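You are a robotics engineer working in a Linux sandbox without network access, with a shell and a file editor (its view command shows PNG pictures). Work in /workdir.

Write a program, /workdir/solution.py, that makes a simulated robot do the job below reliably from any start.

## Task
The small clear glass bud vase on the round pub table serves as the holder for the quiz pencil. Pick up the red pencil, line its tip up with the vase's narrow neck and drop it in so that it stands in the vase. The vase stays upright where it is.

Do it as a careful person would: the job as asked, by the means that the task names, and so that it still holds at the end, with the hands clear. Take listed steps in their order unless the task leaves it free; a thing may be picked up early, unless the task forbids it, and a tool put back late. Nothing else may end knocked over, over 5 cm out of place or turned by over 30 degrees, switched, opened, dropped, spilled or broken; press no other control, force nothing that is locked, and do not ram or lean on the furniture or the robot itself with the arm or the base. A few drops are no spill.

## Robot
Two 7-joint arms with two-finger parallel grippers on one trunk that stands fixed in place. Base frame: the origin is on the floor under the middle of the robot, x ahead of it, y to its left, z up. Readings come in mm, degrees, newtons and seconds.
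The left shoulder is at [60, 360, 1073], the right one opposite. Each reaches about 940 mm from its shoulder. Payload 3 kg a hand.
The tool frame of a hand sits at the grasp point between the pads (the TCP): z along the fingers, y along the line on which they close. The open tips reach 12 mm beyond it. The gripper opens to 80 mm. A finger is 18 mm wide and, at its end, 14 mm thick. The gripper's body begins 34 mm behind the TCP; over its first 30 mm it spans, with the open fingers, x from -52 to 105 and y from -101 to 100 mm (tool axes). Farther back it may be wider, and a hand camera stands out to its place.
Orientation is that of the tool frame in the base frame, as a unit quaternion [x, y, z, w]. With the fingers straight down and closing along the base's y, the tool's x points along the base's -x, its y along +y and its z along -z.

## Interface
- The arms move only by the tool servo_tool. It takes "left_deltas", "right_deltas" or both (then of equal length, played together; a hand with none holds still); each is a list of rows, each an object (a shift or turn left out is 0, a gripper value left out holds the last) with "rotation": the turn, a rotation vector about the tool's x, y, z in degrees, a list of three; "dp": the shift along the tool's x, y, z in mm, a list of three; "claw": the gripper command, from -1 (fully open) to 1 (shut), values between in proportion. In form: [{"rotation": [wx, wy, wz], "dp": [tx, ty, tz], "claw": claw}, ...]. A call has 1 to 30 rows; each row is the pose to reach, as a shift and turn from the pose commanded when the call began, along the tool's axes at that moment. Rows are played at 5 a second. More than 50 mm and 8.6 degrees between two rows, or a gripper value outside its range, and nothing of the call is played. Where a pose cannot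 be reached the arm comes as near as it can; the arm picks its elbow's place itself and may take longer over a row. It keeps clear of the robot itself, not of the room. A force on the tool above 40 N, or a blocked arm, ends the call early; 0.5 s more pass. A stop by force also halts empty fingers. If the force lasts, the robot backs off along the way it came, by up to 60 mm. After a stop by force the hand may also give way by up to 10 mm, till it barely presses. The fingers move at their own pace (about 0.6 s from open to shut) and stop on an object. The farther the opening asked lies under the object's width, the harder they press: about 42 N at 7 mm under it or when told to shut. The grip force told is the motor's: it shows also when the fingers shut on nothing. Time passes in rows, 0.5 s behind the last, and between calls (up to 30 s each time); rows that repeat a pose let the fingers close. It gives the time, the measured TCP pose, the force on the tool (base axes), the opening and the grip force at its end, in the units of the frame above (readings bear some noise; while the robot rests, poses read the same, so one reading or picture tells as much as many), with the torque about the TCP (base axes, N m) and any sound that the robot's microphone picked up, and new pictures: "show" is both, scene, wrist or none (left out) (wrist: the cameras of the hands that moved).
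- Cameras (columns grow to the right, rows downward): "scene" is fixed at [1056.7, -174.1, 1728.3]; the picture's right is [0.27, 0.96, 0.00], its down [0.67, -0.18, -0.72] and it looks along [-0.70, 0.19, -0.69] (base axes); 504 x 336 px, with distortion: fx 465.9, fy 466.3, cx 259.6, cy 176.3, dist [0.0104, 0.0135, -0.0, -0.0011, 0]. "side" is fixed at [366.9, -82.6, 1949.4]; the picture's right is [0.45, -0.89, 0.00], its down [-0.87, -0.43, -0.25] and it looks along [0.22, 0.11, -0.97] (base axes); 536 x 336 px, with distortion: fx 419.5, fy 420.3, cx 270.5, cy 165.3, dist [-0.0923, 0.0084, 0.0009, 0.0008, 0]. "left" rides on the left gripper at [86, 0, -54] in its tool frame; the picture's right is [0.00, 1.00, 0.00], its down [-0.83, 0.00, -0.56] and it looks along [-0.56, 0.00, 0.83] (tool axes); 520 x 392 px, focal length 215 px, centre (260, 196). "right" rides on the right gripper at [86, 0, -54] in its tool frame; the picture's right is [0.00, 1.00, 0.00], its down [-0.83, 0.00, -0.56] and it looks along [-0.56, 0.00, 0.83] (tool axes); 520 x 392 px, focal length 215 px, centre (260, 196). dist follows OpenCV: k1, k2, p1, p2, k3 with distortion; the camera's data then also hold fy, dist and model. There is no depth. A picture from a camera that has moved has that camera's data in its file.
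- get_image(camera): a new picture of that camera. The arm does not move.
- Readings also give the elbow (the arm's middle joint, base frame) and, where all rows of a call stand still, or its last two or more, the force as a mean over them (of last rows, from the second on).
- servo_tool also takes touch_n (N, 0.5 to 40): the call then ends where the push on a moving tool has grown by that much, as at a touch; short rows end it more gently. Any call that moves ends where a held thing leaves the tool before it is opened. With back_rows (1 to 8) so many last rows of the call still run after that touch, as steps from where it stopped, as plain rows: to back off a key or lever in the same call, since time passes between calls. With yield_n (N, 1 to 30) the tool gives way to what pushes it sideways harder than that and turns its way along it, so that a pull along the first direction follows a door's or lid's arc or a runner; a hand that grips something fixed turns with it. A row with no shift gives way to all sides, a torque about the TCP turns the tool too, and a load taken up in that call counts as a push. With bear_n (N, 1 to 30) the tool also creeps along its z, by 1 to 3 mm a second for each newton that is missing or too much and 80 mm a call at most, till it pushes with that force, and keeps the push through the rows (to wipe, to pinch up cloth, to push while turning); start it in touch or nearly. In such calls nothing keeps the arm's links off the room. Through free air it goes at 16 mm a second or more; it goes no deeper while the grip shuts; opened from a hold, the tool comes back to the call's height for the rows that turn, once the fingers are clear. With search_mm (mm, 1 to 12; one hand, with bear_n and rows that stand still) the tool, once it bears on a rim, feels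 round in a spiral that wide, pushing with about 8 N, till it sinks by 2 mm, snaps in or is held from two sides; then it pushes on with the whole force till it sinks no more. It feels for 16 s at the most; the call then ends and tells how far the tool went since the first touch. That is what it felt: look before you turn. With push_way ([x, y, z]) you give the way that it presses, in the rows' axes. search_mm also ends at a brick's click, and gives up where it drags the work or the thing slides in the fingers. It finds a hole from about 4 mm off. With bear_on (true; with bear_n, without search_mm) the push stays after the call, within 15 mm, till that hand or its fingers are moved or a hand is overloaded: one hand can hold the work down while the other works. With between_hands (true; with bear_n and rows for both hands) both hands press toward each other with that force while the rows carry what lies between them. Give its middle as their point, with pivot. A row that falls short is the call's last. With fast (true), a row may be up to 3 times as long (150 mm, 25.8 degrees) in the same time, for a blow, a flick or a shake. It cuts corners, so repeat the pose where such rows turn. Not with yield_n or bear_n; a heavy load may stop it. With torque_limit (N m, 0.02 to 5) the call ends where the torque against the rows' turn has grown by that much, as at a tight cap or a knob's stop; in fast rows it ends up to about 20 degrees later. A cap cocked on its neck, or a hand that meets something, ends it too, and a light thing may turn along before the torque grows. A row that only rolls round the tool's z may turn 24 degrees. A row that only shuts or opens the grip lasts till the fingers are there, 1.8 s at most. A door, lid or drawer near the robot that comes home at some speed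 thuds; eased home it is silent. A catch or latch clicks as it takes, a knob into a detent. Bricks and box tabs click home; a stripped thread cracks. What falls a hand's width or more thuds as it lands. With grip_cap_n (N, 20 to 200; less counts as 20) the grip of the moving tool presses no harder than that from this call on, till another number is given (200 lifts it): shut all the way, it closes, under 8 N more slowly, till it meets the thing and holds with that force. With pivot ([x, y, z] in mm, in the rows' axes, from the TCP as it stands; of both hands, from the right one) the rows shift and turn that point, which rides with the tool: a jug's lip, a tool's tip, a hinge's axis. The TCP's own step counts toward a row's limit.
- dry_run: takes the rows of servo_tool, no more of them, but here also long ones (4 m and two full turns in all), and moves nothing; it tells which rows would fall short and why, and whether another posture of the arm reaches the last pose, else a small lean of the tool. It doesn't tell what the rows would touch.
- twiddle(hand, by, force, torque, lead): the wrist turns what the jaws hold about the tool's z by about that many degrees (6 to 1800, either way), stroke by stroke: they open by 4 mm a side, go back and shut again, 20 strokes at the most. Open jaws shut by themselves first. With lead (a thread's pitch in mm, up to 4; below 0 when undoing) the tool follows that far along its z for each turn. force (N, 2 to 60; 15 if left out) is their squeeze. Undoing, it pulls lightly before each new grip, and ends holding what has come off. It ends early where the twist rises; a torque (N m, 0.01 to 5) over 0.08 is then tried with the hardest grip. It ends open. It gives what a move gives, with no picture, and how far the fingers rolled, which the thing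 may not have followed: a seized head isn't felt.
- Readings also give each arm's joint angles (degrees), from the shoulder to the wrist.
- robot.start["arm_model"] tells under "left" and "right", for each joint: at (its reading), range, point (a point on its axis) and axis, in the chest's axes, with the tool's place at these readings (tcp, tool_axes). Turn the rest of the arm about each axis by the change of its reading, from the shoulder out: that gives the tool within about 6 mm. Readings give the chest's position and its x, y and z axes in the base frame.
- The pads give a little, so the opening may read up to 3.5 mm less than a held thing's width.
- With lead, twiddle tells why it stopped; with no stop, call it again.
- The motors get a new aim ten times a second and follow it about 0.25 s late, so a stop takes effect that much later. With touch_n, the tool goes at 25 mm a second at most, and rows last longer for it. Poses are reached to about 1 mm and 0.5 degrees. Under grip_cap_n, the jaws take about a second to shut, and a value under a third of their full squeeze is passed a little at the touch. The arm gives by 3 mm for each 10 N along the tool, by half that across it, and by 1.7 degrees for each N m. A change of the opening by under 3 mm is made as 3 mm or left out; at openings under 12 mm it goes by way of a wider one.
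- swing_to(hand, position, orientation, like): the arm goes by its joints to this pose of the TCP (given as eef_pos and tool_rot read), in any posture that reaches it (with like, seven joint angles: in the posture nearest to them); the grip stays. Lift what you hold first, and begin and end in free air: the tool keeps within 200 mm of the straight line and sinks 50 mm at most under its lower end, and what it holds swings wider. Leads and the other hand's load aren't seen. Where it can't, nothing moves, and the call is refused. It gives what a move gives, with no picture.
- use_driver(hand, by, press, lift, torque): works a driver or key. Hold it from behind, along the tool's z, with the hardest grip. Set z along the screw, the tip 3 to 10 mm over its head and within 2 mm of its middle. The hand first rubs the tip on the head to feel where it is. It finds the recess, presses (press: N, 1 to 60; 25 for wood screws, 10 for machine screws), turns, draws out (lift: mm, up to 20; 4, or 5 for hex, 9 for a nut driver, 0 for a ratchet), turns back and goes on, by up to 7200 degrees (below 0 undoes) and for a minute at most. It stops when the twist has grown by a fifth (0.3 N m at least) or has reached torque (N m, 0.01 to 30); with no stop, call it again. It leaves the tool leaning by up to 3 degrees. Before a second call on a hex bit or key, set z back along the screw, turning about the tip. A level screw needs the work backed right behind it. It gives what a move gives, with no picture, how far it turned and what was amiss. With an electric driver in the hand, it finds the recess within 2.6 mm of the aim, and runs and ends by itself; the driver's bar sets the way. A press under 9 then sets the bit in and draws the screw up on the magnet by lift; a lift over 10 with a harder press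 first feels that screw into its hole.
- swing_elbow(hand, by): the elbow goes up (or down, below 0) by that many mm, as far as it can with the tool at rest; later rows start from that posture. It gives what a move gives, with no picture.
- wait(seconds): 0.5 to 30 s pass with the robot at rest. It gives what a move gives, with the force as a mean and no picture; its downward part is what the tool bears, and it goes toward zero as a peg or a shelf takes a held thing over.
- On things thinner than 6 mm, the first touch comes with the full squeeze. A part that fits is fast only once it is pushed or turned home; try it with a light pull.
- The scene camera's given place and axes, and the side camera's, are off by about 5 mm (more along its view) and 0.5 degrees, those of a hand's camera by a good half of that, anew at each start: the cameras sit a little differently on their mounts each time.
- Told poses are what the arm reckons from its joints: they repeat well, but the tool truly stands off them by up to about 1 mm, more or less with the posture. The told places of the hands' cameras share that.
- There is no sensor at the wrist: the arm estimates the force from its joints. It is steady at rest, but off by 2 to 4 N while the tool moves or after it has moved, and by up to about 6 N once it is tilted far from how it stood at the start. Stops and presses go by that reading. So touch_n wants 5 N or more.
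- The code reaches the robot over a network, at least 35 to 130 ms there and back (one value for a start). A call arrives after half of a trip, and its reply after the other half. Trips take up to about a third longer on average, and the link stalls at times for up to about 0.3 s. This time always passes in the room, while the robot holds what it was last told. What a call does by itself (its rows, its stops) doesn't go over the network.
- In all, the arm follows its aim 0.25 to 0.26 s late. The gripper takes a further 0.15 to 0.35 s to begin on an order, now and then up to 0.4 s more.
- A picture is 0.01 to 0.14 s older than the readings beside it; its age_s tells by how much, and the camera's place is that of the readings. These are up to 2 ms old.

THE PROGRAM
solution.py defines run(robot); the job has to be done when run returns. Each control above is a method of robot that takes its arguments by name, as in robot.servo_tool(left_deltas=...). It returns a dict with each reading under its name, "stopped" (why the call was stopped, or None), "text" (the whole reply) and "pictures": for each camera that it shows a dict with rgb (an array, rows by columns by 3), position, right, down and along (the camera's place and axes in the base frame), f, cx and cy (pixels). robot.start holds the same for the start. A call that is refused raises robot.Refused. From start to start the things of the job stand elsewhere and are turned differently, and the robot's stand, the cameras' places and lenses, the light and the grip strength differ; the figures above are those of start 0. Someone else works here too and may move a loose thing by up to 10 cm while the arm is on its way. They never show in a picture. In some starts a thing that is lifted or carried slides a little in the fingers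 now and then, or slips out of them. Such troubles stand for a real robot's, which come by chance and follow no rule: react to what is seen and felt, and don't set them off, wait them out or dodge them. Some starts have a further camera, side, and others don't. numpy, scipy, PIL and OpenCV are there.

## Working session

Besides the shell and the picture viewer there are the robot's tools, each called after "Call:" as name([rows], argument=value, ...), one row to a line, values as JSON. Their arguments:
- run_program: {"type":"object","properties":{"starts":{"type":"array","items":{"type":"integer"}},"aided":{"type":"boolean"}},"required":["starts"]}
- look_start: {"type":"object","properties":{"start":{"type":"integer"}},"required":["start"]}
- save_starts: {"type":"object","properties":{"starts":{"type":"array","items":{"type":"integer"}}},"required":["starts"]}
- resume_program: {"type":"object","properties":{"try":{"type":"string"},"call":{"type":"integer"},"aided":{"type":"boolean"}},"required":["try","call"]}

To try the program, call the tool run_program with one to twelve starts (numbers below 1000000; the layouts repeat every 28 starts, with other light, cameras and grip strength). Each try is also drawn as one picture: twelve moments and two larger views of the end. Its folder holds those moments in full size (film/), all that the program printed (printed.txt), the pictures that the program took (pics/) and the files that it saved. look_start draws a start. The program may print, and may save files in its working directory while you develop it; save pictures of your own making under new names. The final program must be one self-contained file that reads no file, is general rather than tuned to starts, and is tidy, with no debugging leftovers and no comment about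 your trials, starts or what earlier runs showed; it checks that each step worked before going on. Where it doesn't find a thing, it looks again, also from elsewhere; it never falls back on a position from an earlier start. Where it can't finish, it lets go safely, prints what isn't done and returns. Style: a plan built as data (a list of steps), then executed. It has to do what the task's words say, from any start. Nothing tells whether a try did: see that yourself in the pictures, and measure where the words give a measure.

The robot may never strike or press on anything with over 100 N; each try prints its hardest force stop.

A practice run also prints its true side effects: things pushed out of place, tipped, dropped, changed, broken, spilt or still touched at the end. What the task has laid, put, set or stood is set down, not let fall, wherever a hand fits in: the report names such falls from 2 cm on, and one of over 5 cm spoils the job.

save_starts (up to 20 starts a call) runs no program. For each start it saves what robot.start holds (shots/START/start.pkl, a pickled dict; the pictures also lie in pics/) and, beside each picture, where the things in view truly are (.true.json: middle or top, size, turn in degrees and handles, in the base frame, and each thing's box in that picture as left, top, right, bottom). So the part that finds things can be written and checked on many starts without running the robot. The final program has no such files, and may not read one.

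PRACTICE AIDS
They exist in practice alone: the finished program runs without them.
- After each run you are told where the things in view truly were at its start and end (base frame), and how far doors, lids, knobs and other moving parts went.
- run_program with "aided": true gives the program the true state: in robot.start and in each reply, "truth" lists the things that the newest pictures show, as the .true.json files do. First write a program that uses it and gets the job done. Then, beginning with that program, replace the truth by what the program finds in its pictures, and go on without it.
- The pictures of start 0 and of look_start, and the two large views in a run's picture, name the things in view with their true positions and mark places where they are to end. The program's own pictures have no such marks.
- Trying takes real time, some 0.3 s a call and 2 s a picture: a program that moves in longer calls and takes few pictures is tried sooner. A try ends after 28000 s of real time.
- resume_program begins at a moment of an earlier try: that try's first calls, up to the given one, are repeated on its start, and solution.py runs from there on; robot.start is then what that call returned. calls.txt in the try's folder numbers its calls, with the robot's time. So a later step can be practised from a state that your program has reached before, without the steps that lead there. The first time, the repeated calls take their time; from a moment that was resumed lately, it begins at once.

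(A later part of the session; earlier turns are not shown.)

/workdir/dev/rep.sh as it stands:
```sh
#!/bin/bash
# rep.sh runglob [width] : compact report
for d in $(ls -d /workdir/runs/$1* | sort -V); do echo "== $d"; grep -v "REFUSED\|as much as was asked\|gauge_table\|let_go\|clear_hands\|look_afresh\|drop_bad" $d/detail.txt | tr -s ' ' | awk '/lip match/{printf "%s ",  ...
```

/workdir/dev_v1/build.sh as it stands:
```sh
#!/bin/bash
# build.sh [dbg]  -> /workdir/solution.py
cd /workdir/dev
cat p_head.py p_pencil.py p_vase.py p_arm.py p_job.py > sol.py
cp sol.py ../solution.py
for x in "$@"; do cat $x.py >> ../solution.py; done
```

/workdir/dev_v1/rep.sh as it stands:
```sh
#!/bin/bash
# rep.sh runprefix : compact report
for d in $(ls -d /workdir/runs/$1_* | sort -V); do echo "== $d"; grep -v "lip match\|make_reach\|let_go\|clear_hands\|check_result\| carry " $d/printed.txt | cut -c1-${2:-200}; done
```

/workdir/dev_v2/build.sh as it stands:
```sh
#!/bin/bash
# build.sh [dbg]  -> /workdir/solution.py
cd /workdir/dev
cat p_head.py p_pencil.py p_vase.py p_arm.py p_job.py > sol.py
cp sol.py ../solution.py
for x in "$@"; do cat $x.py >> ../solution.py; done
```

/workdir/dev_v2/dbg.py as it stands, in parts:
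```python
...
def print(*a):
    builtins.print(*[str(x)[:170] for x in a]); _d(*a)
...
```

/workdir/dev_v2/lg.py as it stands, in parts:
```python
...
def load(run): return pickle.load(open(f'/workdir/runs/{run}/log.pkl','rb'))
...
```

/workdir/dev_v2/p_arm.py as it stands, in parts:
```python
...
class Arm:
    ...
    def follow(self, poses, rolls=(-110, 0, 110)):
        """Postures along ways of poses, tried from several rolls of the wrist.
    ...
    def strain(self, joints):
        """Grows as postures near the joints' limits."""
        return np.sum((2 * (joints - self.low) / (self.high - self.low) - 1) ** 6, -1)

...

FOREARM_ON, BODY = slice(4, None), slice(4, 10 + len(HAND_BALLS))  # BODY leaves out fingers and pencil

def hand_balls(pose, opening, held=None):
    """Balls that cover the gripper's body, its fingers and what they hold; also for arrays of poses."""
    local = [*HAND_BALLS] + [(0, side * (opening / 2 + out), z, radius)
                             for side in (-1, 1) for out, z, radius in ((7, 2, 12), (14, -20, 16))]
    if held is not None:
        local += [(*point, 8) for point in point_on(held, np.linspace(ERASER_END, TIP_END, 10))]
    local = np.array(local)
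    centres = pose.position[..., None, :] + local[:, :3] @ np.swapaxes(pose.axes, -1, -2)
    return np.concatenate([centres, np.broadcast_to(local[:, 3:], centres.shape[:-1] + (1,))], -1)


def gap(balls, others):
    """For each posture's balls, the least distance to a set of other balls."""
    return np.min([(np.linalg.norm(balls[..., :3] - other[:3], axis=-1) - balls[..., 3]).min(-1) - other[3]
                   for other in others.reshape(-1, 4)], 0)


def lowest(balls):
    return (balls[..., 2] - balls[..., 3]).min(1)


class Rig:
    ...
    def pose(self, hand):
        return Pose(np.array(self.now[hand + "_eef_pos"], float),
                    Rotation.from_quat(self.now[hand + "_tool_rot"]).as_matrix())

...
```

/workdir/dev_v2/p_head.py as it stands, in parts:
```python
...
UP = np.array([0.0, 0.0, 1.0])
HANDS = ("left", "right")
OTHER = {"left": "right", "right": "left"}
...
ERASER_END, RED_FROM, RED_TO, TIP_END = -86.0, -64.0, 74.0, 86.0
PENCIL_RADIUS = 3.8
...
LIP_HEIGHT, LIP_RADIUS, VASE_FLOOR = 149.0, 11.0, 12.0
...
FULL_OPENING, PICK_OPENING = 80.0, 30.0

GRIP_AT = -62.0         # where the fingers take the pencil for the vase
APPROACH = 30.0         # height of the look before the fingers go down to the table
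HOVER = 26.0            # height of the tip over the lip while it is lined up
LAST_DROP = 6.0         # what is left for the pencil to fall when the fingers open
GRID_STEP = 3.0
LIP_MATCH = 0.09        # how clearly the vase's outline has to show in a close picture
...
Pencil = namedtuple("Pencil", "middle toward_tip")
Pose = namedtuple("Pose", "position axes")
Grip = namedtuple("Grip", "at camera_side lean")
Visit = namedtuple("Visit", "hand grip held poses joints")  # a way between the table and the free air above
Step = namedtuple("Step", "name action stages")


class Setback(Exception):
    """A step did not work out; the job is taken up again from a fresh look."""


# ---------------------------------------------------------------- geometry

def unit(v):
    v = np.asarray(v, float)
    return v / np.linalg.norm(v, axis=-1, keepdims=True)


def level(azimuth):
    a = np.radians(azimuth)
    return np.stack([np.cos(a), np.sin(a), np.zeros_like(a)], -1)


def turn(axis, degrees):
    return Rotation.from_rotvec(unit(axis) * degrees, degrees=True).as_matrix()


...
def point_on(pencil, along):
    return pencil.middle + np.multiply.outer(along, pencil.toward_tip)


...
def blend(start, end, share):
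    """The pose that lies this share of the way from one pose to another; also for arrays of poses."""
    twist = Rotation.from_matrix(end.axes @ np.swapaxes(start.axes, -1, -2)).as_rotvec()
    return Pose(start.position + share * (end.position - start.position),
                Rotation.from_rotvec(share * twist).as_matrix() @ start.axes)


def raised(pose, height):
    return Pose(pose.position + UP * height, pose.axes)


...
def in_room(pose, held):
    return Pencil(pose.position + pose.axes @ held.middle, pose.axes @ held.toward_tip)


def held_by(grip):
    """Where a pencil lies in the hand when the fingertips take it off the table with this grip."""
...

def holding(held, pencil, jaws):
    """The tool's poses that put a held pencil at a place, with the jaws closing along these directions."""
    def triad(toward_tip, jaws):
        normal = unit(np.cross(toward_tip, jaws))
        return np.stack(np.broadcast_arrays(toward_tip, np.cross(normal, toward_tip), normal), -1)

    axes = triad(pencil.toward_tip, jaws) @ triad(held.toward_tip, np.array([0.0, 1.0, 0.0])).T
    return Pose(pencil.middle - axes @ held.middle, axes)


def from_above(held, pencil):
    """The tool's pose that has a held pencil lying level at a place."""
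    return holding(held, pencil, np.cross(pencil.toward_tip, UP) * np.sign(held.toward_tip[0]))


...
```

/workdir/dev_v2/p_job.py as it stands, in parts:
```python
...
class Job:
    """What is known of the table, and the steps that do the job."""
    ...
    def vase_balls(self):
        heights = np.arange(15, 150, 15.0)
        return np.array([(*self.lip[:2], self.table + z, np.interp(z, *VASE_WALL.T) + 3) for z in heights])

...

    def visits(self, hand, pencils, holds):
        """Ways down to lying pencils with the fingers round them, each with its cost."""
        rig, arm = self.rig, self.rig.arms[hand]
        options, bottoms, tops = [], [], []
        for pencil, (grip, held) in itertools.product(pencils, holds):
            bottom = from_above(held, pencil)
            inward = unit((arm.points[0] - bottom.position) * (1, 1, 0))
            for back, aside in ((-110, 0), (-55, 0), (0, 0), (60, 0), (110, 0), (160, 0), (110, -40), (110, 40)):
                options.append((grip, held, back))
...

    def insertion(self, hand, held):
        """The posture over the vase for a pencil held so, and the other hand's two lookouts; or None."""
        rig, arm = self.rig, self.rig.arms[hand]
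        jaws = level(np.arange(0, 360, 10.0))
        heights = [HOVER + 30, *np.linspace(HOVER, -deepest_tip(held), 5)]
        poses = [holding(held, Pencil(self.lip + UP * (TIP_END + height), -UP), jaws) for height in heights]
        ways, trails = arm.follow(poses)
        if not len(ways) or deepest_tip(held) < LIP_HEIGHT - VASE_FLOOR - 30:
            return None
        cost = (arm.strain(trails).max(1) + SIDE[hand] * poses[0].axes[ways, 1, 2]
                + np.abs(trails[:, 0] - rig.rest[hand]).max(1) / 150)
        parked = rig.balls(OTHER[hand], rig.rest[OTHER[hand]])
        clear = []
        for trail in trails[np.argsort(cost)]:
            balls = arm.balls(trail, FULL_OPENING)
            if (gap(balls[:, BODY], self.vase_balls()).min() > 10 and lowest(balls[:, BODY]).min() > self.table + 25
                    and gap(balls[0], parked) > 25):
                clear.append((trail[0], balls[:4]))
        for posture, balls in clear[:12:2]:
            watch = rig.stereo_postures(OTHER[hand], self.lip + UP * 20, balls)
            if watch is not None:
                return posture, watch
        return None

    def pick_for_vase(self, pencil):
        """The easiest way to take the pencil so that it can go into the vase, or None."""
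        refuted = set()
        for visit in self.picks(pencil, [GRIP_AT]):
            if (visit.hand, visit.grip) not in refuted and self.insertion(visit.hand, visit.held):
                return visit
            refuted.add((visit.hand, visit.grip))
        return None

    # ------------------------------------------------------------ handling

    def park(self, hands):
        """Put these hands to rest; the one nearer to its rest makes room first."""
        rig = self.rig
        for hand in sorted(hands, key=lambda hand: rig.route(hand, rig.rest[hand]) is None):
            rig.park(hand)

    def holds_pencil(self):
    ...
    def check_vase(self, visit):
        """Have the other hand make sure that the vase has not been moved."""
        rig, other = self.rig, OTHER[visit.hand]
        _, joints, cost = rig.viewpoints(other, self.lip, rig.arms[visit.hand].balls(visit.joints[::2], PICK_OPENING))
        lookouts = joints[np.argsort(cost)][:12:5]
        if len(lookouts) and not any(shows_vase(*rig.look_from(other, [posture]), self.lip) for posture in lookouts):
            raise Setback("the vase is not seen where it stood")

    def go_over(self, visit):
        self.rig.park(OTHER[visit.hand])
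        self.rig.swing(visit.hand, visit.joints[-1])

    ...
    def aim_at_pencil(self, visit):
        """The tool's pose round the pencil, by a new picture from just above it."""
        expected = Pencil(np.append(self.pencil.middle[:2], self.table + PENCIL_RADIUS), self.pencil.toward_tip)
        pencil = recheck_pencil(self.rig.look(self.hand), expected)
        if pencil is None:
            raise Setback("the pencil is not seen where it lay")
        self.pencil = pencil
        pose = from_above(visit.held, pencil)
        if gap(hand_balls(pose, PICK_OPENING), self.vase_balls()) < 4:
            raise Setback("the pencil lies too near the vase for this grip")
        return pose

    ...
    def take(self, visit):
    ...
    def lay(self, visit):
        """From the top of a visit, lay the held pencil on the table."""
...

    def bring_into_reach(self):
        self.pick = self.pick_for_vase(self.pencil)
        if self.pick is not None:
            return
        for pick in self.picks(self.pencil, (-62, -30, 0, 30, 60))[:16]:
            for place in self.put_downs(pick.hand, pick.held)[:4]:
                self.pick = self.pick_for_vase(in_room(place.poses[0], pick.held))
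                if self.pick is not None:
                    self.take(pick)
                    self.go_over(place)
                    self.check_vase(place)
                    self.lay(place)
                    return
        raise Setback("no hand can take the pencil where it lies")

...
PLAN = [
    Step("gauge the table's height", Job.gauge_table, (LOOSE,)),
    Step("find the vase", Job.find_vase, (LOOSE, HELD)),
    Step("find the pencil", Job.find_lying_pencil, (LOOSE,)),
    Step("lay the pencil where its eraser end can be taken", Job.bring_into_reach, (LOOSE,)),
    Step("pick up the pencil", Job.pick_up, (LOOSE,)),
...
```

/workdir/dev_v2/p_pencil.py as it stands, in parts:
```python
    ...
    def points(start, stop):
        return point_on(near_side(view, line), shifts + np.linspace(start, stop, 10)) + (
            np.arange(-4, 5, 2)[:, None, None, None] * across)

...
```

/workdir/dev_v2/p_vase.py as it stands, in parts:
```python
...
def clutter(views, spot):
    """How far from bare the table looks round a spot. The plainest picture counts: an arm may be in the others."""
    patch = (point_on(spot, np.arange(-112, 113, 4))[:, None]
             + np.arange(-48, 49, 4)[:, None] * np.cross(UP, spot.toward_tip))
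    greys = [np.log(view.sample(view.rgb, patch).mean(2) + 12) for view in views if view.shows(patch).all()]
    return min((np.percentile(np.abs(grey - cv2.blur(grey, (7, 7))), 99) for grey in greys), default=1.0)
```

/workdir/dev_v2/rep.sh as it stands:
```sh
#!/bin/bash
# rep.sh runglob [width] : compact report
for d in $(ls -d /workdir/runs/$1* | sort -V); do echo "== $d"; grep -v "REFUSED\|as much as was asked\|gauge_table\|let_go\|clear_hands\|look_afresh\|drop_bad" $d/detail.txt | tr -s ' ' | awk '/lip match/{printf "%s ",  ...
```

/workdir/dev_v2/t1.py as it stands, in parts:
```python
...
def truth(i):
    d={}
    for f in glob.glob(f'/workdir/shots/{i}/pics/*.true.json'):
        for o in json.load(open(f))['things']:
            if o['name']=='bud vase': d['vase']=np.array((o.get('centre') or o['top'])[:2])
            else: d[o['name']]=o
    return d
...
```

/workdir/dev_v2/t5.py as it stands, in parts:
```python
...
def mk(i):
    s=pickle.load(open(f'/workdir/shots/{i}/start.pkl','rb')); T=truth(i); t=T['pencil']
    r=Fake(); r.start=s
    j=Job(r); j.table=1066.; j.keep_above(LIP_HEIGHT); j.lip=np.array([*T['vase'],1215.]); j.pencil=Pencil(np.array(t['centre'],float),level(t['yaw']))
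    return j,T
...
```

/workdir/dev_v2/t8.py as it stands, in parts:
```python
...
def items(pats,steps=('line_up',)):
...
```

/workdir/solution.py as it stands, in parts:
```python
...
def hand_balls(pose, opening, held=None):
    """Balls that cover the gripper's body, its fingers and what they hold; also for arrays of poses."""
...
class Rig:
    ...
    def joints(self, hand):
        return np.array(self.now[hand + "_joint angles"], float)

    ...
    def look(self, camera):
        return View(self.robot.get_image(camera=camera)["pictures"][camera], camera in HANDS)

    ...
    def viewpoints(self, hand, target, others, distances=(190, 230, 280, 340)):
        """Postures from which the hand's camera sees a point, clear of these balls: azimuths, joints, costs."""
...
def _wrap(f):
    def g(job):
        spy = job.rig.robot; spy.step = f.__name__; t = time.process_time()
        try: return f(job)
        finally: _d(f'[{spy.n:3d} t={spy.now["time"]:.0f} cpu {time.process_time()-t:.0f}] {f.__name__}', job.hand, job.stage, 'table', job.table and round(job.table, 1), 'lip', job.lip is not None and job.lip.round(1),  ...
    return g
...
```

```bash
cd /workdir/dev; python3 - <<'E'
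import re
def sub(f,a,b):
    s=open(f).read(); assert s.count(a)==1,(f,a,s.count(a)); open(f,'w').write(s.replace(a,b))
sub('p_head.py','''GRIP_AT = -62.0         # where the fingers take the pencil for the vase
''','')
sub('p_head.py','Grip = namedtuple("Grip", "at camera_side lean")','Grip = namedtuple("Grip", "at camera_side lean skew")  # a skew grip turns the pencil on the table as it shuts')
sub('p_head.py','''Step = namedtuple("Step", "name action stages")
''','''Step = namedtuple("Step", "name action stages")

# Grips that let the pencil go into the vase, and grips that only serve to lay it somewhere handier.
VASE_GRIPS, PLAIN_GRIPS, AWKWARD_GRIPS = [[Grip(*grip) for grip in itertools.product(*choices)] for choices in (
    ([-62], (1, -1), (0, 12, -12, 22, -22), [0]),
    ((-62, -30, 0, 30, 60), (1, -1), (0, 12, -12, 22, -22), [0]),
    ((-74, -30, 30, 68), (1, -1), (0, 22, -22, 35, -35), (0, 20, -20, 38, -38)))]
''')
sub('p_head.py','''def holding(held''','''def skewed(pencil, grip):
    """Where a lying pencil ends up when this grip shuts on it."""
    toward_tip = turn(UP, grip.skew) @ pencil.toward_tip
    return Pencil(point_on(pencil, grip.at) - grip.at * toward_tip, toward_tip)


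def holding(held''')
s=open('p_job.py').read()
a=s.index('    def visits('); b=s.index('    def insertion(')
s=s[:a]+'''    def from_vase(self, pencil):
        """The shortest level way from the vase's axis to a lying pencil."""
        along = np.clip((self.lip - pencil.middle) @ pencil.toward_tip, ERASER_END, TIP_END)
        return (point_on(pencil, along) - self.lip) * (1, 1, 0)

    def visits(self, hand, options):
        """For (grip, pencil in the hand, pencil on the table): ways down to it, each with its cost."""
        rig, arm = self.rig, self.rig.arms[hand]
        ways, ends = [], []
        for grip, held, pencil in options:
            bottom, away = from_above(held, pencil), self.from_vase(pencil)
            near = bottom.position + UP * APPROACH + unit(away) * max(58 - np.linalg.norm(away), 0)
            inward = unit((arm.points[0] - near) * (1, 1, 0))
            for back, aside in LIFTS:
                top = near + back * turn(UP, aside) @ inward
                ways.append((grip, held, abs(back)))
                ends.append((bottom.position, near, np.append(top[:2], self.table + LIP_HEIGHT + 42), *bottom.axes))
        if not ways:
            return []
        ends = np.array(ends)
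        bottom, near, top = [Pose(ends[:, k], ends[:, 3:]) for k in range(3)]
        poses = [bottom] + [blend(near, top, share) for share in np.linspace(0, 1, 6)]
        parked, vase = rig.balls(OTHER[hand], rig.rest[OTHER[hand]]), self.vase_balls()
        found = []
        for way, trail in zip(*arm.follow(poses)):
            grip, held, back = ways[way]
            balls = arm.balls(trail, opening_for(grip), held)
            room = min(gap(balls[1:], vase).min(), gap(balls[0, :-PENCIL_BALLS], vase))
            if (room > 10 and gap(balls[-3:], parked).min() > 25 and lowest(balls[:, BODY]).min() > self.table + 12
                    and lowest(balls[-1:, FOREARM_ON])[0] > rig.free_height):
                near_edge = max(560 - top.position[way, 0], 0)
                cost = (arm.strain(trail).max() + back / 200 + near_edge / 100 + 40 / min(room, 80)
                        + (abs(grip.lean) + abs(grip.skew)) / 30 + 2 * max(self.misses[hand, grip] - 1, 0))
                route = [Pose(pose.position[way], pose.axes[way]) for pose in poses]
                found.append((cost, Visit(hand, grip, held, route, trail)))
        return found

    def picks(self, pencil, grips):
        """The best way to take a lying pencil with each of these grips that a hand can make, the easiest first."""
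        options = [(grip, held_by(grip), skewed(pencil, grip)) for grip in grips]
        options = [option for option in options if np.linalg.norm(self.from_vase(option[2])) > 26]
        found = [visit for hand in HANDS for visit in self.visits(hand, options)]
        best = {}
        for _, visit in sorted(found, key=lambda visit: visit[0] + abs(visit[1].grip.at) / 100):
            best.setdefault((visit.hand, visit.grip), visit)
        return list(best.values())

    def put_downs(self, hand, held):
        """Ways to lay a held pencil on a bare spot before the robot, well clear of the vase; the best first."""
        found = []
        for x, y, heading in itertools.product((620, 680), (-120, -40, 40, 120), (-50, 0, 50)):
            spot = Pencil(np.array([x, y, self.table + PENCIL_RADIUS]), level(heading))
            if np.linalg.norm(self.from_vase(spot)) > 140:
                extra = np.linalg.norm(spot.middle - self.pencil.middle) / 200 + 10 * clutter(self.views, spot)
                found += [(cost + extra, visit) for cost, visit in self.visits(hand, [(VASE_GRIPS[0], held, spot)])]
        return [visit for _, visit in sorted(found, key=lambda option: option[0])]

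'''+s[b:]
a=s.index('        refuted = set()'); b=s.index('    # ------------------------------------------------------------ handling')
s=s[:a]+'''        return next((visit for visit in self.picks(pencil, VASE_GRIPS) if self.insertion(visit.hand, visit.held)), None)

    def shifts(self):
        """Ways to take the pencil and lay it elsewhere."""
        for grips in (PLAIN_GRIPS, AWKWARD_GRIPS):
            for pick in self.picks(self.pencil, grips)[:10]:
                yield from ((pick, place) for place in self.put_downs(pick.hand, pick.held)[:4])

'''+s[b:]
a=s.index('        for pick in self.picks(self.pencil, (-62'); b=s.index('        raise Setback("no hand can take')
s=s[:a]+'''        for pick, place in self.shifts():
            self.pick = self.pick_for_vase(in_room(place.poses[0], pick.held))
            if self.pick is not None:
                self.take(pick)
                self.go_over(place)
                self.check_vase(place)
                self.lay(place)
                return
'''+s[b:]
open('p_job.py','w').write(s)
sub('p_head.py','''def holding(held''','''def opening_for(grip):
    return PICK_OPENING + abs(grip.skew) / 2


def holding(held''')
sub('p_head.py','''GRID_STEP = 3.0''','''LIFTS = ((-110, 0), (-55, 0), (0, 0), (60, 0), (110, 0), (160, 0), (110, -40), (110, 40), (60, -80), (60, 80),
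         (190, -25), (190, 25))  # ways up from the table: how far toward the shoulder, and by what angle aside
GRID_STEP = 3.0''')
sub('p_arm.py','np.linspace(ERASER_END, TIP_END, 10))]','np.linspace(ERASER_END, TIP_END, PENCIL_BALLS))]')
sub('p_arm.py','''FOREARM_ON, BODY =''','''PENCIL_BALLS = 10
FOREARM_ON, BODY =''')
E
./build.sh dbg; cat > t17.py <<'E'
from t5 import *
F=pickle.load(open(f'fails{sys.argv[1]}.pkl','rb')); res=Counter()
def plan(j):
    v=j.pick_for_vase(j.pencil)
    if v: return 'direct',v
    for pick,place in j.shifts():
        if j.pick_for_vase(in_room(place.poses[0], pick.held)): return ('plain' if pick.grip in PLAIN_GRIPS else 'awkward'),pick
    return 'FAIL',None
for kind,i,p,d in F:
    j,T=mk(i); j.pencil=p=Pencil(*p); t0=time.time(); r,v=plan(j); res[kind,r]+=1
    if r in('FAIL','awkward'): print(kind,i,r,v and (v.hand,*v.grip),'p',p.middle[:2].round(),round(np.degrees(np.arctan2(p.toward_tip[1],p.toward_tip[0]))),'vase',j.lip[:2],'d',round(d),round(time.time()-t0),flush=True)
print(sorted(res.items()))
E
export OMP_NUM_THREADS=1 OPENBLAS_NUM_THREADS=1; python3 t17.py 1 > /tmp/o1 2>&1 & python3 t17.py 2 > /tmp/o2 2>&1; wait; cat /tmp/o1 /tmp/o2
```

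```text
move 5 awkward ('left', 68, 1, 0, -20) p [719. 112.] 123 vase [635.  84.] d 86 9
drop 23 awkward ('left', -74, 1, 35, -20) p [613.  36.] 77 vase [572.  28.] d 38 11
nearvase 14 awkward ('right', 68, 1, 0, -20) p [ 731. -121.] -54 vase [ 675. -121.] d 45 9
move 6 awkward ('left', 68, -1, -22, 38) p [851. -34.] 121 vase [ 858. -112.] d 35 5
nearvase 12 awkward ('right', -74, 1, 22, 20) p [ 594. -129.] 80 vase [ 636. -135.] d 43 12
nearvase 22 FAIL None p [ 930. -196.] -81 vase [ 848. -177.] d 78 4
nearvase 0 awkward ('right', 68, -1, -22, 38) p [ 680. -129.] 69 vase [ 634. -143.] d 38 9
nearvase 4 FAIL None p [877. -27.] -88 vase [816.  -6.] d 61 4
nearvase 22 FAIL None p [ 922. -193.] -59 vase [ 848. -177.] d 55 4
nearvase 4 awkward ('left', 68, -1, -35, 0) p [841.  99.] 100 vase [816.  -6.] d 45 6
drop 6 awkward ('left', 68, -1, -35, 38) p [893. -42.] 113 vase [ 858. -112.] d 59 5
nearvase 25 FAIL None p [ 920. -112.] -105 vase [816. -88.] d 106 4
nearvase 7 FAIL None p [854. -24.] 95 vase [798.  21.] d 51 5
nearvase 24 FAIL None p [735.  -8.] -90 vase [689. -15.] d 46 5
drop 5 awkward ('right', 68, -1, -35, 20) p [658. 128.] 153 vase [635.  84.] d 50 10
nearvase 16 FAIL None p [970. 135.] -23 vase [861. 105.] d 70 3
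move 27 awkward ('left', -74, 1, 35, -38) p [886. -29.] 28 vase [ 674. -141.] d 154 6
drop 6 FAIL None p [899.  54.] -88 vase [ 858. -112.] d 91 3
nearvase 9 FAIL None p [856. -84.] 59 vase [806. -68.] d 51 4
drop 16 FAIL None p [825. 114.] 76 vase [861. 105.] d 37 3
nearvase 1 awkward ('left', 68, -1, -35, 0) p [860.  75.] 107 vase [782.  76.] d 74 5
[(('drop', 'FAIL'), 2), (('drop', 'awkward'), 3), (('drop', 'direct'), 1), (('drop', 'plain'), 2), (('move', 'awkward'), 3), (('move', 'plain'), 2), (('nearvase', 'FAIL'), 8), (('nearvase', 'awkward'), 5), (('nearvase', 'direct'), 6), (('nearvase', 'plain'), 5)]
move 27 awkward ('left', -30, 1, 35, -38) p [881. -13.] 28 vase [ 674. -141.] d 158 7
drop 8 awkward ('right', -74, 1, 35, 0) p [546. -80.] -50 vase [571. -45.] d 42 12
nearvase 5 awkward ('right', 68, 1, 0, -20) p [706.  27.] -61 vase [635.  84.] d 35 8
nearvase 9 awkward ('right', -74, 1, 35, 0) p [ 784. -140.] -37 vase [806. -68.] d 71 9
drop 23 FAIL None p [616.  35.] 71 vase [572.  28.] d 39 9
drop 17 FAIL None p [691. -61.] 15 vase [ 663. -110.] d 40 8
nearvase 21 FAIL None p [ 887. -105.] 5 vase [790. -57.] d 56 4
drop 27 FAIL None p [733. -87.] -162 vase [ 674. -141.] d 34 7
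move 6 awkward ('left', 68, -1, -22, 20) p [864.   6.] 121 vase [ 858. -112.] d 67 7
drop 6 awkward ('left', -74, -1, -35, -38) p [826.  27.] -108 vase [ 858. -112.] d 83 8
nearvase 7 FAIL None p [924.  12.] -4 vase [798.  21.] d 40 5
drop 17 awkward ('right', -74, -1, 0, -20) p [ 738. -124.] 124 vase [ 663. -110.] d 55 10
drop 13 awkward ('right', -74, 1, 35, 0) p [ 706. -100.] 80 vase [676. -95.] d 30 8
drop 27 FAIL None p [724. -88.] -167 vase [ 674. -141.] d 40 7
move 27 awkward ('left', -30, 1, 35, -20) p [895.  46.] 28 vase [ 674. -141.] d 206 6
nearvase 18 awkward ('left', -74, -1, -35, -38) p [789. -58.] -117 vase [ 673. -110.] d 81 7
nearvase 16 awkward ('left', -74, 1, 35, -20) p [828.  80.] -64 vase [861. 105.] d 40 6
move 27 awkward ('left', -74, 1, 35, -38) p [908. -10.] 28 vase [ 674. -141.] d 182 6
nearvase 19 FAIL None p [851. -12.] -170 vase [798. -81.] d 59 5
[(('drop', 'FAIL'), 4), (('drop', 'awkward'), 4), (('drop', 'direct'), 4), (('drop', 'plain'), 1), (('move', 'awkward'), 4), (('move', 'plain'), 1), (('nearvase', 'FAIL'), 3), (('nearvase', 'awkward'), 4), (('nearvase', 'direct'), 7), (('nearvase', 'plain'), 10)]
```

```bash
cd /workdir/dev; diff ../dev_v2/p_head.py p_head.py; grep -n "PICK_OPENING\|GRIP_AT\|way_up" p_*.py
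```

```text
39d38
< GRIP_AT = -62.0         # where the fingers take the pencil for the vase
42a42,43
> LIFTS = ((-110, 0), (-55, 0), (0, 0), (60, 0), (110, 0), (160, 0), (110, -40), (110, 40), (60, -80), (60, 80),
>          (190, -25), (190, 25))  # ways up from the table: how far toward the shoulder, and by what angle aside
51c52
< Grip = namedtuple("Grip", "at camera_side lean")
---
> Grip = namedtuple("Grip", "at camera_side lean skew")  # a skew grip turns the pencil on the table as it shuts
54a56,61
> # Grips that let the pencil go into the vase, and grips that only serve to lay it somewhere handier.
> VASE_GRIPS, PLAIN_GRIPS, AWKWARD_GRIPS = [[Grip(*grip) for grip in itertools.product(*choices)] for choices in (
>     ([-62], (1, -1), (0, 12, -12, 22, -22), [0]),
>     ((-62, -30, 0, 30, 60), (1, -1), (0, 12, -12, 22, -22), [0]),
>     ((-74, -30, 30, 68), (1, -1), (0, 22, -22, 35, -35), (0, 20, -20, 38, -38)))]
> 
130a138,147
> 
> 
> def skewed(pencil, grip):
>     """Where a lying pencil ends up when this grip shuts on it."""
>     toward_tip = turn(UP, grip.skew) @ pencil.toward_tip
>     return Pencil(point_on(pencil, grip.at) - grip.at * toward_tip, toward_tip)
> 
> 
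> def opening_for(grip):
>     return PICK_OPENING + abs(grip.skew) / 2
p_head.py:37:FULL_OPENING, PICK_OPENING = 80.0, 30.0
p_head.py:147:    return PICK_OPENING + abs(grip.skew) / 2
p_job.py:17:        self.way_up = []            # the poses that lead the hand back into free air, while it is down
p_job.py:202:        _, joints, cost = rig.viewpoints(other, self.lip, rig.arms[visit.hand].balls(visit.joints[::2], PICK_OPENING))
p_job.py:212:        self.way_up = [visit.poses[1], visit.poses[-1]]
p_job.py:218:        if self.way_up:
p_job.py:220:            below = self.way_up[0].position[2] - here.position[2]
p_job.py:223:        for pose in self.way_up[1:]:
p_job.py:225:        self.way_up = []
p_job.py:247:        if gap(hand_balls(pose, PICK_OPENING), self.vase_balls()) < 4:
p_job.py:271:        rig.grip(self.hand, PICK_OPENING)
p_job.py:292:        self.release(PICK_OPENING)
p_job.py:401:        self.way_up = [raised(rig.pose(self.hand), 20)]
p_job.py:433:        if self.stage != HELD and self.hand is not None and self.rig.opening(self.hand) < PICK_OPENING - 5:
p_job.py:434:            self.release(PICK_OPENING)
```

```bash
cd /workdir/dev; cat > ed.py <<'E'
def sub(f,a,b,n=1):
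    s=open(f).read(); assert s.count(a)==n,(f,a,s.count(a)); open(f,'w').write(s.replace(a,b))
E
python3 - <<'E'
from ed import sub
sub('p_head.py','abs(grip.skew) / 2','abs(grip.skew) / 4')
sub('p_head.py','''def skewed(pencil, grip):
    """Where a lying pencil ends up when this grip shuts on it."""
    toward_tip = turn(UP, grip.skew) @ pencil.toward_tip''','''def skewed(pencil, grip, share=1.0):
    """Where a lying pencil is when this grip has shut on it, or has done this share of its turn."""
    toward_tip = turn(UP, share * grip.skew) @ pencil.toward_tip''')
sub('p_job.py','''        options = [(grip, held_by(grip), skewed(pencil, grip)) for grip in grips]
        options = [option for option in options if np.linalg.norm(self.from_vase(option[2])) > 26]
''','''        room = min(np.linalg.norm(self.from_vase(pencil)), 40) - 1
        options = [(grip, held_by(grip), skewed(pencil, grip)) for grip in grips
                   if all(np.linalg.norm(self.from_vase(skewed(pencil, grip, share))) > room for share in (0.5, 1))]
''')
sub('p_job.py','''        _, joints, cost = rig.viewpoints(other, self.lip, rig.arms[visit.hand].balls(visit.joints[::2], PICK_OPENING))
''','''        _, joints, cost = rig.viewpoints(other, self.lip, rig.balls(visit.hand, visit.joints[::2]))
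''')
sub('p_job.py','self.way_up = [visit.poses[1], visit.poses[-1]]','self.way_up = [raised(visit.poses[0], 10), visit.poses[1], visit.poses[-1]]')
sub('p_job.py','''        pose = from_above(visit.held, pencil)
        if gap(hand_balls(pose, PICK_OPENING), self.vase_balls()) < 4:''','''        pose = from_above(visit.held, skewed(pencil, visit.grip))
        if gap(hand_balls(pose, opening_for(visit.grip)), self.vase_balls()) < 4:''')
sub('p_job.py','rig.grip(self.hand, PICK_OPENING)\n        self.go_over','rig.grip(self.hand, opening_for(visit.grip))\n        self.go_over')
E
cat > inj_awk.py <<'E'


# dev injection: always shift the pencil once with a random awkward grip
_bring = Job.bring_into_reach
def _b(job):
    if getattr(job, 'shifted', 0) >= 3: return _bring(job)
    job.shifted = getattr(job, 'shifted', 0) + 1
    rng = np.random.default_rng(int(abs(job.lip[0]) * 100) + job.shifted)
    picks = [p for p in job.picks(job.pencil, AWKWARD_GRIPS) if p.grip.skew or abs(p.grip.lean) > 30]
    for k in rng.permutation(len(picks)):
        pick = picks[k]
        for place in job.put_downs(pick.hand, pick.held)[:4]:
            job.pick = job.pick_for_vase(in_room(place.poses[0], pick.held))
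            if job.pick is not None:
                print('AWK', pick.hand, tuple(pick.grip), job.pencil.middle.round(), '->', in_room(place.poses[0], pick.held).middle.round())
                job.take(pick); job.go_over(place); job.check_vase(place); job.lay(place)
                job.rig.look('scene'); print('   laid', job.rig.robot.truth['pencil']['centre'], job.rig.robot.truth['pencil']['yaw'], np.degrees(np.arctan2(*job.pencil.toward_tip[1::-1])).round())
                if job.shifted < 3: return _b(job)
                return
    return _bring(job)
_b.__name__ = 'bring_into_reach'
PLAN[3] = Step(PLAN[3].name, _wrap(_b), PLAN[3].stages)
E
./build.sh dbg inj_awk; python3 -c "import ast;ast.parse(open('/workdir/solution.py').read())"
```

```text
(no output)
```

Call:
run_program(starts=[21,22,23,24,25,26], aided=true)

```text
start 21: the program ran to its end; ended at 329 s after 185 calls; force stops 0; side effects: none; picture: runs/011_start21/film.png
truly, at the start (base frame, mm): pencil middle [648.0, -140.0, 1070.0], turned 16.0 degrees; bud vase top [790.0, -57.0, 1078.0], turned -60.0 degrees; marker middle [792.0, -339.0, 1075.0], turned -135.0 degrees
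truly, at the end (base frame, mm): pencil middle [789.0, -57.0, 1165.0], turned -25.0 degrees; bud vase top [790.0, -57.0, 1078.0], turned -60.0 degrees
AWK left (-74, 1, 0, -38) [ 645. -140. 1070.] -> [ 620.   40. 1070.]
   laid [629.0, 50.0, 1070.0] 50.0 50.0
AWK left (30, 1, 35, -38) [ 620.   40. 1070.] -> [ 620.   40. 1070.]
Could not lay the pencil where its eraser end can be taken: the pencil is not in the fingers
Could not get clear of table and vase: the left hand did not reach its goal (None)
AWK left (-30, -1, -35, 20) [ 627.   43. 1070.] -> [ 620.  120. 1070.]
   laid [617.0, 119.0, 1070.0] 50.0 50.0
Could not pick up the pencil: the left hand did not reach its goal (stopped in row 5 (left hand): the held thing left the tool; the commanded pose is now the measured one
Done: the pencil stands in the vase.

start 22: the program ran to its end; ended at 287 s after 156 calls; force stops 0; side effects: none; picture: runs/011_start22/film.png
truly, at the start (base frame, mm): pencil middle [513.0, -125.0, 1070.0], turned -34.0 degrees; bud vase top [848.0, -177.0, 1078.0], turned 167.0 degrees; marker middle [792.0, -339.0, 1075.0], turned -135.0 degrees
truly, at the end (base frame, mm): pencil middle [847.0, -178.0, 1164.0], turned -65.0 degrees; bud vase top [848.0, -177.0, 1078.0], turned 167.0 degrees
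AWK right (-74, -1, -22, -38) [ 515. -125. 1069.] -> [ 620.  -40. 1069.]
   laid [620.0, -40.0, 1070.0] 50.0 50.0
AWK left (-30, -1, -35, -20) [ 620.  -40. 1069.] -> [ 620.  -40. 1070.]
   laid [620.0, -42.0, 1070.0] 50.0 50.0
AWK right (30, 1, 22, -38) [ 620.  -40. 1070.] -> [ 620.  -40. 1070.]
Could not lay the pencil where its eraser end can be taken: the pencil is not in the fingers
Could not get clear of table and vase: the right hand did not reach its goal (None)
Done: the pencil stands in the vase.

start 23: the program ran to its end; ended at 244 s after 131 calls; force stops 0; side effects: none; picture: runs/011_start23/film.png
truly, at the start (base frame, mm): pencil middle [671.0, 135.0, 1070.0], turned 30.0 degrees; bud vase top [572.0, 28.0, 1078.0], turned 129.0 degrees; bud vase middle [572.0, 28.0, 1141.0], turned 129.0 degrees; marker middle [792.0, -269.0, 1075.0], turned -135.0 degrees
truly, at the end (base frame, mm): pencil middle [571.0, 28.0, 1165.0], turned 17.0 degrees; bud vase top [572.0, 28.0, 1078.0], turned 129.0 degrees
AWK left (-74, -1, -35, 0) [ 673.  134. 1072.] -> [ 680.  120. 1072.]
   laid [679.0, 122.0, 1070.0] -50.0 -50.0
AWK right (-74, 1, 22, 20) [ 680.  120. 1072.] -> [ 620. -120. 1070.]
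   laid [616.0, -120.0, 1070.0] 0.0 0.0
AWK right (30, -1, -22, 38) [ 620. -120. 1070.] -> [ 620. -120. 1070.]
Could not lay the pencil where its eraser end can be taken: the pencil is not in the fingers
Could not get clear of table and vase: the right hand did not reach its goal (None)
Done: the pencil stands in the vase.

start 24: the program ran to its end; ended at 114 s after 57 calls; force stops 0; side effects: none; picture: runs/011_start24/film.png
truly, at the start (base frame, mm): pencil middle [621.0, 116.0, 1070.0], turned -103.0 degrees; bud vase top [689.0, -15.0, 1078.0], turned -142.0 degrees; bud vase middle [689.0, -15.0, 1141.0], turned -142.0 degrees; marker middle [792.0, -269.0, 1075.0], turned -135.0 degrees
truly, at the end (base frame, mm): pencil middle [689.0, -15.0, 1164.0], turned -52.0 degrees; bud vase top [689.0, -15.0, 1078.0], turned -142.0 degrees
Done: the pencil stands in the vase.

start 25: the program ran to its end; ended at 324 s after 174 calls; force stops 0; side effects: none; picture: runs/011_start25/film.png
truly, at the start (base frame, mm): pencil middle [612.0, 178.0, 1070.0], turned 109.0 degrees; bud vase top [816.0, -88.0, 1078.0], turned -78.0 degrees; marker middle [721.0, -269.0, 1075.0], turned -135.0 degrees; bud vase middle [816.0, -88.0, 1141.0], turned -78.0 degrees
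truly, at the end (base frame, mm): pencil middle [816.0, -89.0, 1164.0], turned 74.0 degrees; bud vase top [816.0, -88.0, 1078.0], turned -78.0 degrees
AWK left (30, 1, 22, 38) [ 610.  177. 1070.] -> [ 620.   40. 1070.]
Could not lay the pencil where its eraser end can be taken: the pencil is not in the fingers
AWK left (68, 1, 35, -20) [ 617.  180. 1071.] -> [ 620.   40. 1071.]
   laid [616.0, 38.0, 1070.0] 0.0 0.0
AWK right (30, 1, 35, -20) [ 620.   40. 1071.] -> [ 620.   40. 1071.]
   laid [618.0, 38.0, 1070.0] 1.0 0.0
Done: the pencil stands in the vase.

start 26: the program ran to its end; ended at 576 s after 372 calls; force stops 0; side effects: none; picture: runs/011_start26/film.png
truly, at the start (base frame, mm): pencil middle [556.0, 87.0, 1070.0], turned 38.0 degrees; bud vase top [651.0, -211.0, 1078.0], turned -126.0 degrees; bud vase middle [651.0, -211.0, 1141.0], turned -126.0 degrees; marker middle [757.0, -304.0, 1075.0], turned -135.0 degrees
truly, at the end (base frame, mm): pencil middle [622.0, 38.0, 1070.0], turned 50.0 degrees; bud vase top [651.0, -211.0, 1078.0], turned -126.0 degrees; bud vase middle [651.0, -211.0, 1141.0], turned -126.0 degrees
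AWK left (30, -1, -35, 0) [ 560.   82. 1070.] -> [ 620.   40. 1070.]
Could not lay the pencil where its eraser end can be taken: the pencil is not seen where it lay
AWK right (30, -1, -35, -38) [ 521.   50. 1070.] -> [ 620.  120. 1070.]
Could not lay the pencil where its eraser end can be taken: the pencil is not in the fingers
Could not get clear of table and vase: the right hand did not reach its goal (None)
AWK left (-74, 1, 35, -38) [ 519.   54. 1070.] -> [ 620.   40. 1070.]
   laid [623.0, 44.0, 1070.0] 50.0 50.0
Could not line the tip up with the neck: the vase is not seen where it stood
Could not line the tip up with the neck: the vase is not seen where it stood
Could not line the tip up with the neck: the vase is not seen where it stood
Could not line the tip up with the neck: the vase is not seen where it stood
Could not line the tip up with the neck: the vase is not seen where it stood
Could not line the tip up with the neck: the vase is not seen where it stood
Could not line the tip up with the neck: the vase is not seen where it stood
Could not line the tip up with the neck: the vase is not seen where it stood
Could not line the tip up with the neck: the vase is not seen where it stood
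Could not line the tip up with the neck: the vase is not seen where it stood
Could not line the tip up with the neck: the vase is not seen where it stood
Not done: could not line the tip up with the neck.
```

```bash
cd /workdir; dev/rep.sh 011_start26 200 | sed -n 1,60p; grep -n "" runs/011_start22/calls.txt | sed -n 88,104p | cut -c1-260
```

```text
== /workdir/runs/011_start26
0.10 0.18 [ 5 t=10 cpu 4] find_vase None loose table 1066.6 lip [ 650.6 -210.4 1215.6] pencil False None
[ 5 t=10 cpu 0] find_lying_pencil None loose table 1066.6 lip [ 650.6 -210.4 1215.6] pencil [ 559.7 82.5 1070.4] None
AWK left (30, -1, -35, 0) [ 560. 82. 1070.] -> [ 620. 40. 1070.]
0.16  PENCIL 11 36.2 [556.0, 87.0, 1070.0] -> [516.0, 50.0, 1070.0] 39.0 0
[ 12 t=36 cpu 15] bring_into_reach left loose table 1066.6 lip [ 650.6 -210.4 1215.6] pencil [ 559.7 82.5 1070.4] Grip(at=-62, camera_side=-1, lean=0, skew=0)
Could not lay the pencil where its eraser end can be taken: the pencil is not seen where it lay
[ 14 t=40 cpu 0] get_clear left loose table 1066.6 lip [ 650.6 -210.4 1215.6] pencil [ 559.7 82.5 1070.4] Grip(at=-62, camera_side=-1, lean=0, skew=0)
0.09 0.16 [ 24 t=51 cpu 1] find_vase left loose table 1066.2 lip [ 651.3 -210.1 1215.2] pencil [ 559.7 82.5 1070.4] Grip(at=-62, camera_side=-1, lean=0, skew=0)
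[ 24 t=51 cpu 0] find_lying_pencil left loose table 1066.2 lip [ 651.3 -210.1 1215.2] pencil [ 520.9 50.4 1070. ] Grip(at=-62, camera_side=-1, lean=0, skew=0)
AWK right (30, -1, -35, -38) [ 521. 50. 1070.] -> [ 620. 120. 1070.]
 PENCIL 32 77.1 [516.0, 50.0, 1070.0] -> [513.0, 54.0, 1070.0] 27.0 18
[ 32 t=77 cpu 14] bring_into_reach right loose table 1066.4 lip [ 651.3 -210.1 1215.2] pencil [ 520.3 55.1 1070.2] Grip(at=-62, camera_side=-1, lean=0, skew=0)
Could not lay the pencil where its eraser end can be taken: the pencil is not in the fingers
[ 34 t=80 cpu 0] get_clear right loose table 1066.4 lip [ 651.3 -210.1 1215.2] pencil [ 520.3 55.1 1070.2] Grip(at=-62, camera_side=-1, lean=0, skew=0)
Could not get clear of table and vase: the right hand did not reach its goal (None)
[ 37 t=85 cpu 0] get_clear right loose table 1066.4 lip [ 651.3 -210.1 1215.2] pencil [ 520.3 55.1 1070.2] Grip(at=-62, camera_side=-1, lean=0, skew=0)
0.09 0.17 [ 47 t=94 cpu 1] find_vase right loose table 1065.9 lip [ 651.8 -209.2 1214.9] pencil [ 520.3 55.1 1070.2] Grip(at=-62, camera_side=-1, lean=0, skew=0)
[ 47 t=94 cpu 0] find_lying_pencil right loose table 1065.9 lip [ 651.8 -209.2 1214.9] pencil [ 519.1 53.9 1069.7] Grip(at=-62, camera_side=-1, lean=0, skew=0)
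AWK left (-74, 1, 35, -38) [ 519. 54. 1070.] -> [ 620. 40. 1070.]
0.15  PENCIL 60 130.7 [513.0, 54.0, 1070.0] -> [526.0, 7.0, 1072.0] -11.0 21
0.16  laid [623.0, 44.0, 1070.0] 50.0 50.0
[ 75 t=155 cpu 17] bring_into_reach left loose table 1066.3 lip [ 651.8 -209.2 1214.9] pencil [ 620. 40. 1069.7] Grip(at=-62, camera_side=-1, lean=0, skew=0)
 PENCIL 85 169.5 [623.0, 44.0, 1070.0] -> [625.0, 42.0, 1070.0] 49.0 17
[ 88 t=174 cpu 1] pick_up right held table 1066.3 lip [ 651.8 -209.2 1214.9] pencil [ 620.3 37.2 1070.1] Grip(at=-62, camera_side=-1, lean=0, skew=0)
[ 92 t=182 cpu 1] carry right held table 1066.3 lip [ 651.8 -209.2 1214.9] pencil [ 620.3 37.2 1070.1] Grip(at=-62, camera_side=-1, lean=0, skew=0)
0.06 0.15 [ 97 t=187 cpu 0] line_up right held table 1066.3 lip [ 651.8 -209.2 1214.9] pencil [ 620.3 37.2 1070.1] Grip(at=-62, camera_side=-1, lean=0, skew=0)
Could not line the tip up with the neck: the vase is not seen where it stood
[ 97 t=187 cpu 0] get_clear right held table 1066.3 lip [ 651.8 -209.2 1214.9] pencil [ 620.3 37.2 1070.1] Grip(at=-62, camera_side=-1, lean=0, skew=0)
0.15 0.14 [107 t=200 cpu 1] find_vase right held table 1066.3 lip [ 654.6 -207.4 1217.9] pencil [ 620.3 37.2 1070.1] Grip(at=-62, camera_side=-1, lean=0, skew=0)
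[111 t=206 cpu 1] carry right held table 1066.3 lip [ 654.6 -207.4 1217.9] pencil [ 620.3 37.2 1070.1] Grip(at=-62, camera_side=-1, lean=0, skew=0)
0.06 0.15 [115 t=211 cpu 0] line_up right held table 1066.3 lip [ 654.6 -207.4 1217.9] pencil [ 620.3 37.2 1070.1] Grip(at=-62, camera_side=-1, lean=0, skew=0)
Could not line the tip up with the neck: the vase is not seen where it stood
[115 t=211 cpu 0] get_clear right held table 1066.3 lip [ 654.6 -207.4 1217.9] pencil [ 620.3 37.2 1070.1] Grip(at=-62, camera_side=-1, lean=0, skew=0)
0.11 0.15 [125 t=223 cpu 1] find_vase right held table 1066.3 lip [ 654.6 -207.4 1217.6] pencil [ 620.3 37.2 1070.1] Grip(at=-62, camera_side=-1, lean=0, skew=0)
[129 t=231 cpu 1] carry right held table 1066.3 lip [ 654.6 -207.4 1217.6] pencil [ 620.3 37.2 1070.1] Grip(at=-62, camera_side=-1, lean=0, skew=0)
0.10 0.16  measure 133 [3.6 0.2] held [-65.9 2.3 10.1] [-0. -0.1] true p-v [ 3. 4. 138.] tilt 90 est [ 2. 3.4 136.9]
0.16 0.06 [138 t=240 cpu 0] line_up right held table 1066.3 lip [ 655.2 -209.9 1215.5] pencil [ 620.3 37.2 1070.1] Grip(at=-62, camera_side=-1, lean=0, skew=0)
Could not line the tip up with the neck: the vase is not seen where it stood
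[138 t=240 cpu 0] get_clear right held table 1066.3 lip [ 655.2 -209.9 1215.5] pencil [ 620.3 37.2 1070.1] Grip(at=-62, camera_side=-1, lean=0, skew=0)
0.10 0.21 [157 t=268 cpu 1] find_vase right loose table 1066.3 lip [ 650.5 -210.2 1215.5] pencil [ 620. 40. 1070.1] Grip(at=-62, camera_side=-1, lean=0, skew=0)
[157 t=268 cpu 0] find_lying_pencil right loose table 1066.3 lip [ 650.5 -210.2 1215.5] pencil [ 624. 33.5 1070.1] Grip(at=-62, camera_side=-1, lean=0, skew=0)
[157 t=268 cpu 1] bring_into_reach right loose table 1066.3 lip [ 650.5 -210.2 1215.5] pencil [ 624. 33.5 1070.1] Grip(at=-62, camera_side=-1, lean=0, skew=0)
[168 t=286 cpu 1] pick_up right held table 1066.3 lip [ 650.5 -210.2 1215.5] pencil [ 619. 31.8 1070.1] Grip(at=-62, camera_side=-1, lean=0, skew=0)
[172 t=293 cpu 1] carry right held table 1066.3 lip [ 650.5 -210.2 1215.5] pencil [ 619. 31.8 1070.1] Grip(at=-62, camera_side=-1, lean=0, skew=0)
0.04 0.14 [177 t=299 cpu 0] line_up right held table 1066.3 lip [ 650.5 -210.2 1215.5] pencil [ 619. 31.8 1070.1] Grip(at=-62, camera_side=-1, lean=0, skew=0)
Could not line the tip up with the neck: the vase is not seen where it stood
[177 t=299 cpu 0] get_clear right held table 1066.3 lip [ 650.5 -210.2 1215.5] pencil [ 619. 31.8 1070.1] Grip(at=-62, camera_side=-1, lean=0, skew=0)
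0.13 0.14 [187 t=311 cpu 1] find_vase right held table 1066.3 lip [ 653.5 -207.4 1218.4] pencil [ 619. 31.8 1070.1] Grip(at=-62, camera_side=-1, lean=0, skew=0)
[191 t=318 cpu 1] carry right held table 1066.3 lip [ 653.5 -207.4 1218.4] pencil [ 619. 31.8 1070.1] Grip(at=-62, camera_side=-1, lean=0, skew=0)
0.05 0.13 [196 t=323 cpu 0] line_up right held table 1066.3 lip [ 653.5 -207.4 1218.4] pencil [ 619. 31.8 1070.1] Grip(at=-62, camera_side=-1, lean=0, skew=0)
Could not line the tip up with the neck: the vase is not seen where it stood
[196 t=323 cpu 0] get_clear right held table 1066.3 lip [ 653.5 -207.4 1218.4] pencil [ 619. 31.8 1070.1] Grip(at=-62, camera_side=-1, lean=0, skew=0)
0.13 0.15 [206 t=336 cpu 1] find_vase right held table 1066.3 lip [ 654.4 -207.9 1218.3] pencil [ 619. 31.8 1070.1] Grip(at=-62, camera_side=-1, lean=0, skew=0)
[210 t=342 cpu 1] carry right held table 1066.3 lip [ 654.4 -207.9 1218.3] pencil [ 619. 31.8 1070.1] Grip(at=-62, camera_side=-1, lean=0, skew=0)
0.09 0.13  measure 214 [3.5 0.5] held [-64.6 2.5 9.7] [-0.1 0.4] true p-v [ 3. 3. 138.] tilt 90 est [ 2.3 1.5 135.6]
0.13 0.06 [219 t=352 cpu 0] line_up right held table 1066.3 lip [ 654.7 -208.8 1217.5] pencil [ 619. 31.8 1070.1] Grip(at=-62, camera_side=-1, lean=0, skew=0)
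Could not line the tip up with the neck: the vase is not seen where it stood
[219 t=352 cpu 0] get_clear right held table 1066.3 lip [ 654.7 -208.8 1217.5] pencil [ 619. 31.8 1070.1] Grip(at=-62, camera_side=-1, lean=0, skew=0)
0.10 0.18 [238 t=382 cpu 1] find_vase right loose table 1066.3 lip [ 650.8 -209.5 1215.7] pencil [ 620. 40. 1070.1] Grip(at=-62, camera_side=-1, lean=0, skew=0)
88:88 181.0 s swing_to
89:89 181.1 s get_image
90:90 182.9 s swing_to
91:91 182.9 s get_image
92:92 186.2 s servo_tool
93:93 188.0 s swing_to
94:94 189.8 s swing_to
95:95 193.0 s swing_to
96:96 195.1 s swing_to
97:97 195.1 s get_image
98:98 196.9 s servo_tool
99:99 197.0 s get_image
100:100 198.4 s servo_tool
101:101 200.4 s servo_tool
102:102 200.5 s get_image
103:103 202.1 s servo_tool
104:104 203.1 s servo_tool
```

```bash
cd /workdir; cat dev/lg.py dev/sheet.py; ls runs/011_start26 runs/011_start26/pics | head -30
```

```text
import pickle, sys, numpy as np, cv2
sys.path.insert(0,'/workdir/dev')
from sol import *
np.set_printoptions(suppress=True, linewidth=200, precision=2)
def load(run): return pickle.load(open(f'/workdir/runs/{run}/log.pkl','rb'))
def V(e): return View(e['pic'], e['cam'] in HANDS)
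def tp(e):
    t=e['truth']['pencil']; return Pencil(np.array(t['centre'],float), level(t['yaw']))
def draw(e, pts=(), scale=2, col=(0,255,0)):
    v=V(e); im=cv2.resize(e['pic']['rgb'],None,fx=scale,fy=scale,interpolation=cv2.INTER_CUBIC)
    for p in pts:
        u=(v.project(np.array(p,float))+0.5)*scale-0.5
        cv2.circle(im,tuple(int(round(x)) for x in u),2,col,-1)
    return im
def save(name, ims, cols=2):
    h=max(i.shape[0] for i in ims); w=max(i.shape[1] for i in ims)
    rows=(len(ims)+cols-1)//cols
    S=np.zeros((rows*h,cols*w,3),np.uint8)
    for k,i in enumerate(ims): S[k//cols*h:k//cols*h+i.shape[0],k%cols*w:k%cols*w+i.shape[1]]=i
    cv2.imwrite(name,S[...,::-1])
import sys,cv2,numpy as np
out,cols,w=sys.argv[1],int(sys.argv[2]),int(sys.argv[3])
ims=[]
for f in sys.argv[4:]:
    im=cv2.resize(cv2.imread(f),(w,w*3//4),interpolation=cv2.INTER_CUBIC); cv2.putText(im,f.split('/')[-1][:-4],(4,16),0,0.5,(0,255,255),1); ims.append(im)
while len(ims)%cols: ims.append(ims[0]*0)
cv2.imwrite(out,np.vstack([np.hstack(ims[i:i+cols]) for i in range(0,len(ims),cols)]))
runs/011_start26:
calls.txt
detail.txt
film
film.png
log.pkl
pics
printed.txt
solution.py

runs/011_start26/pics:
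000_left.json
000_left.png
000_right.json
000_right.png
000_scene.json
000_scene.png
000_side.json
000_side.png
004_right.json
004_right.png
006_right.json
006_right.png
013_right.json
013_right.png
015_left.json
015_left.png
022_scene.json
022_scene.png
023_side.json
```

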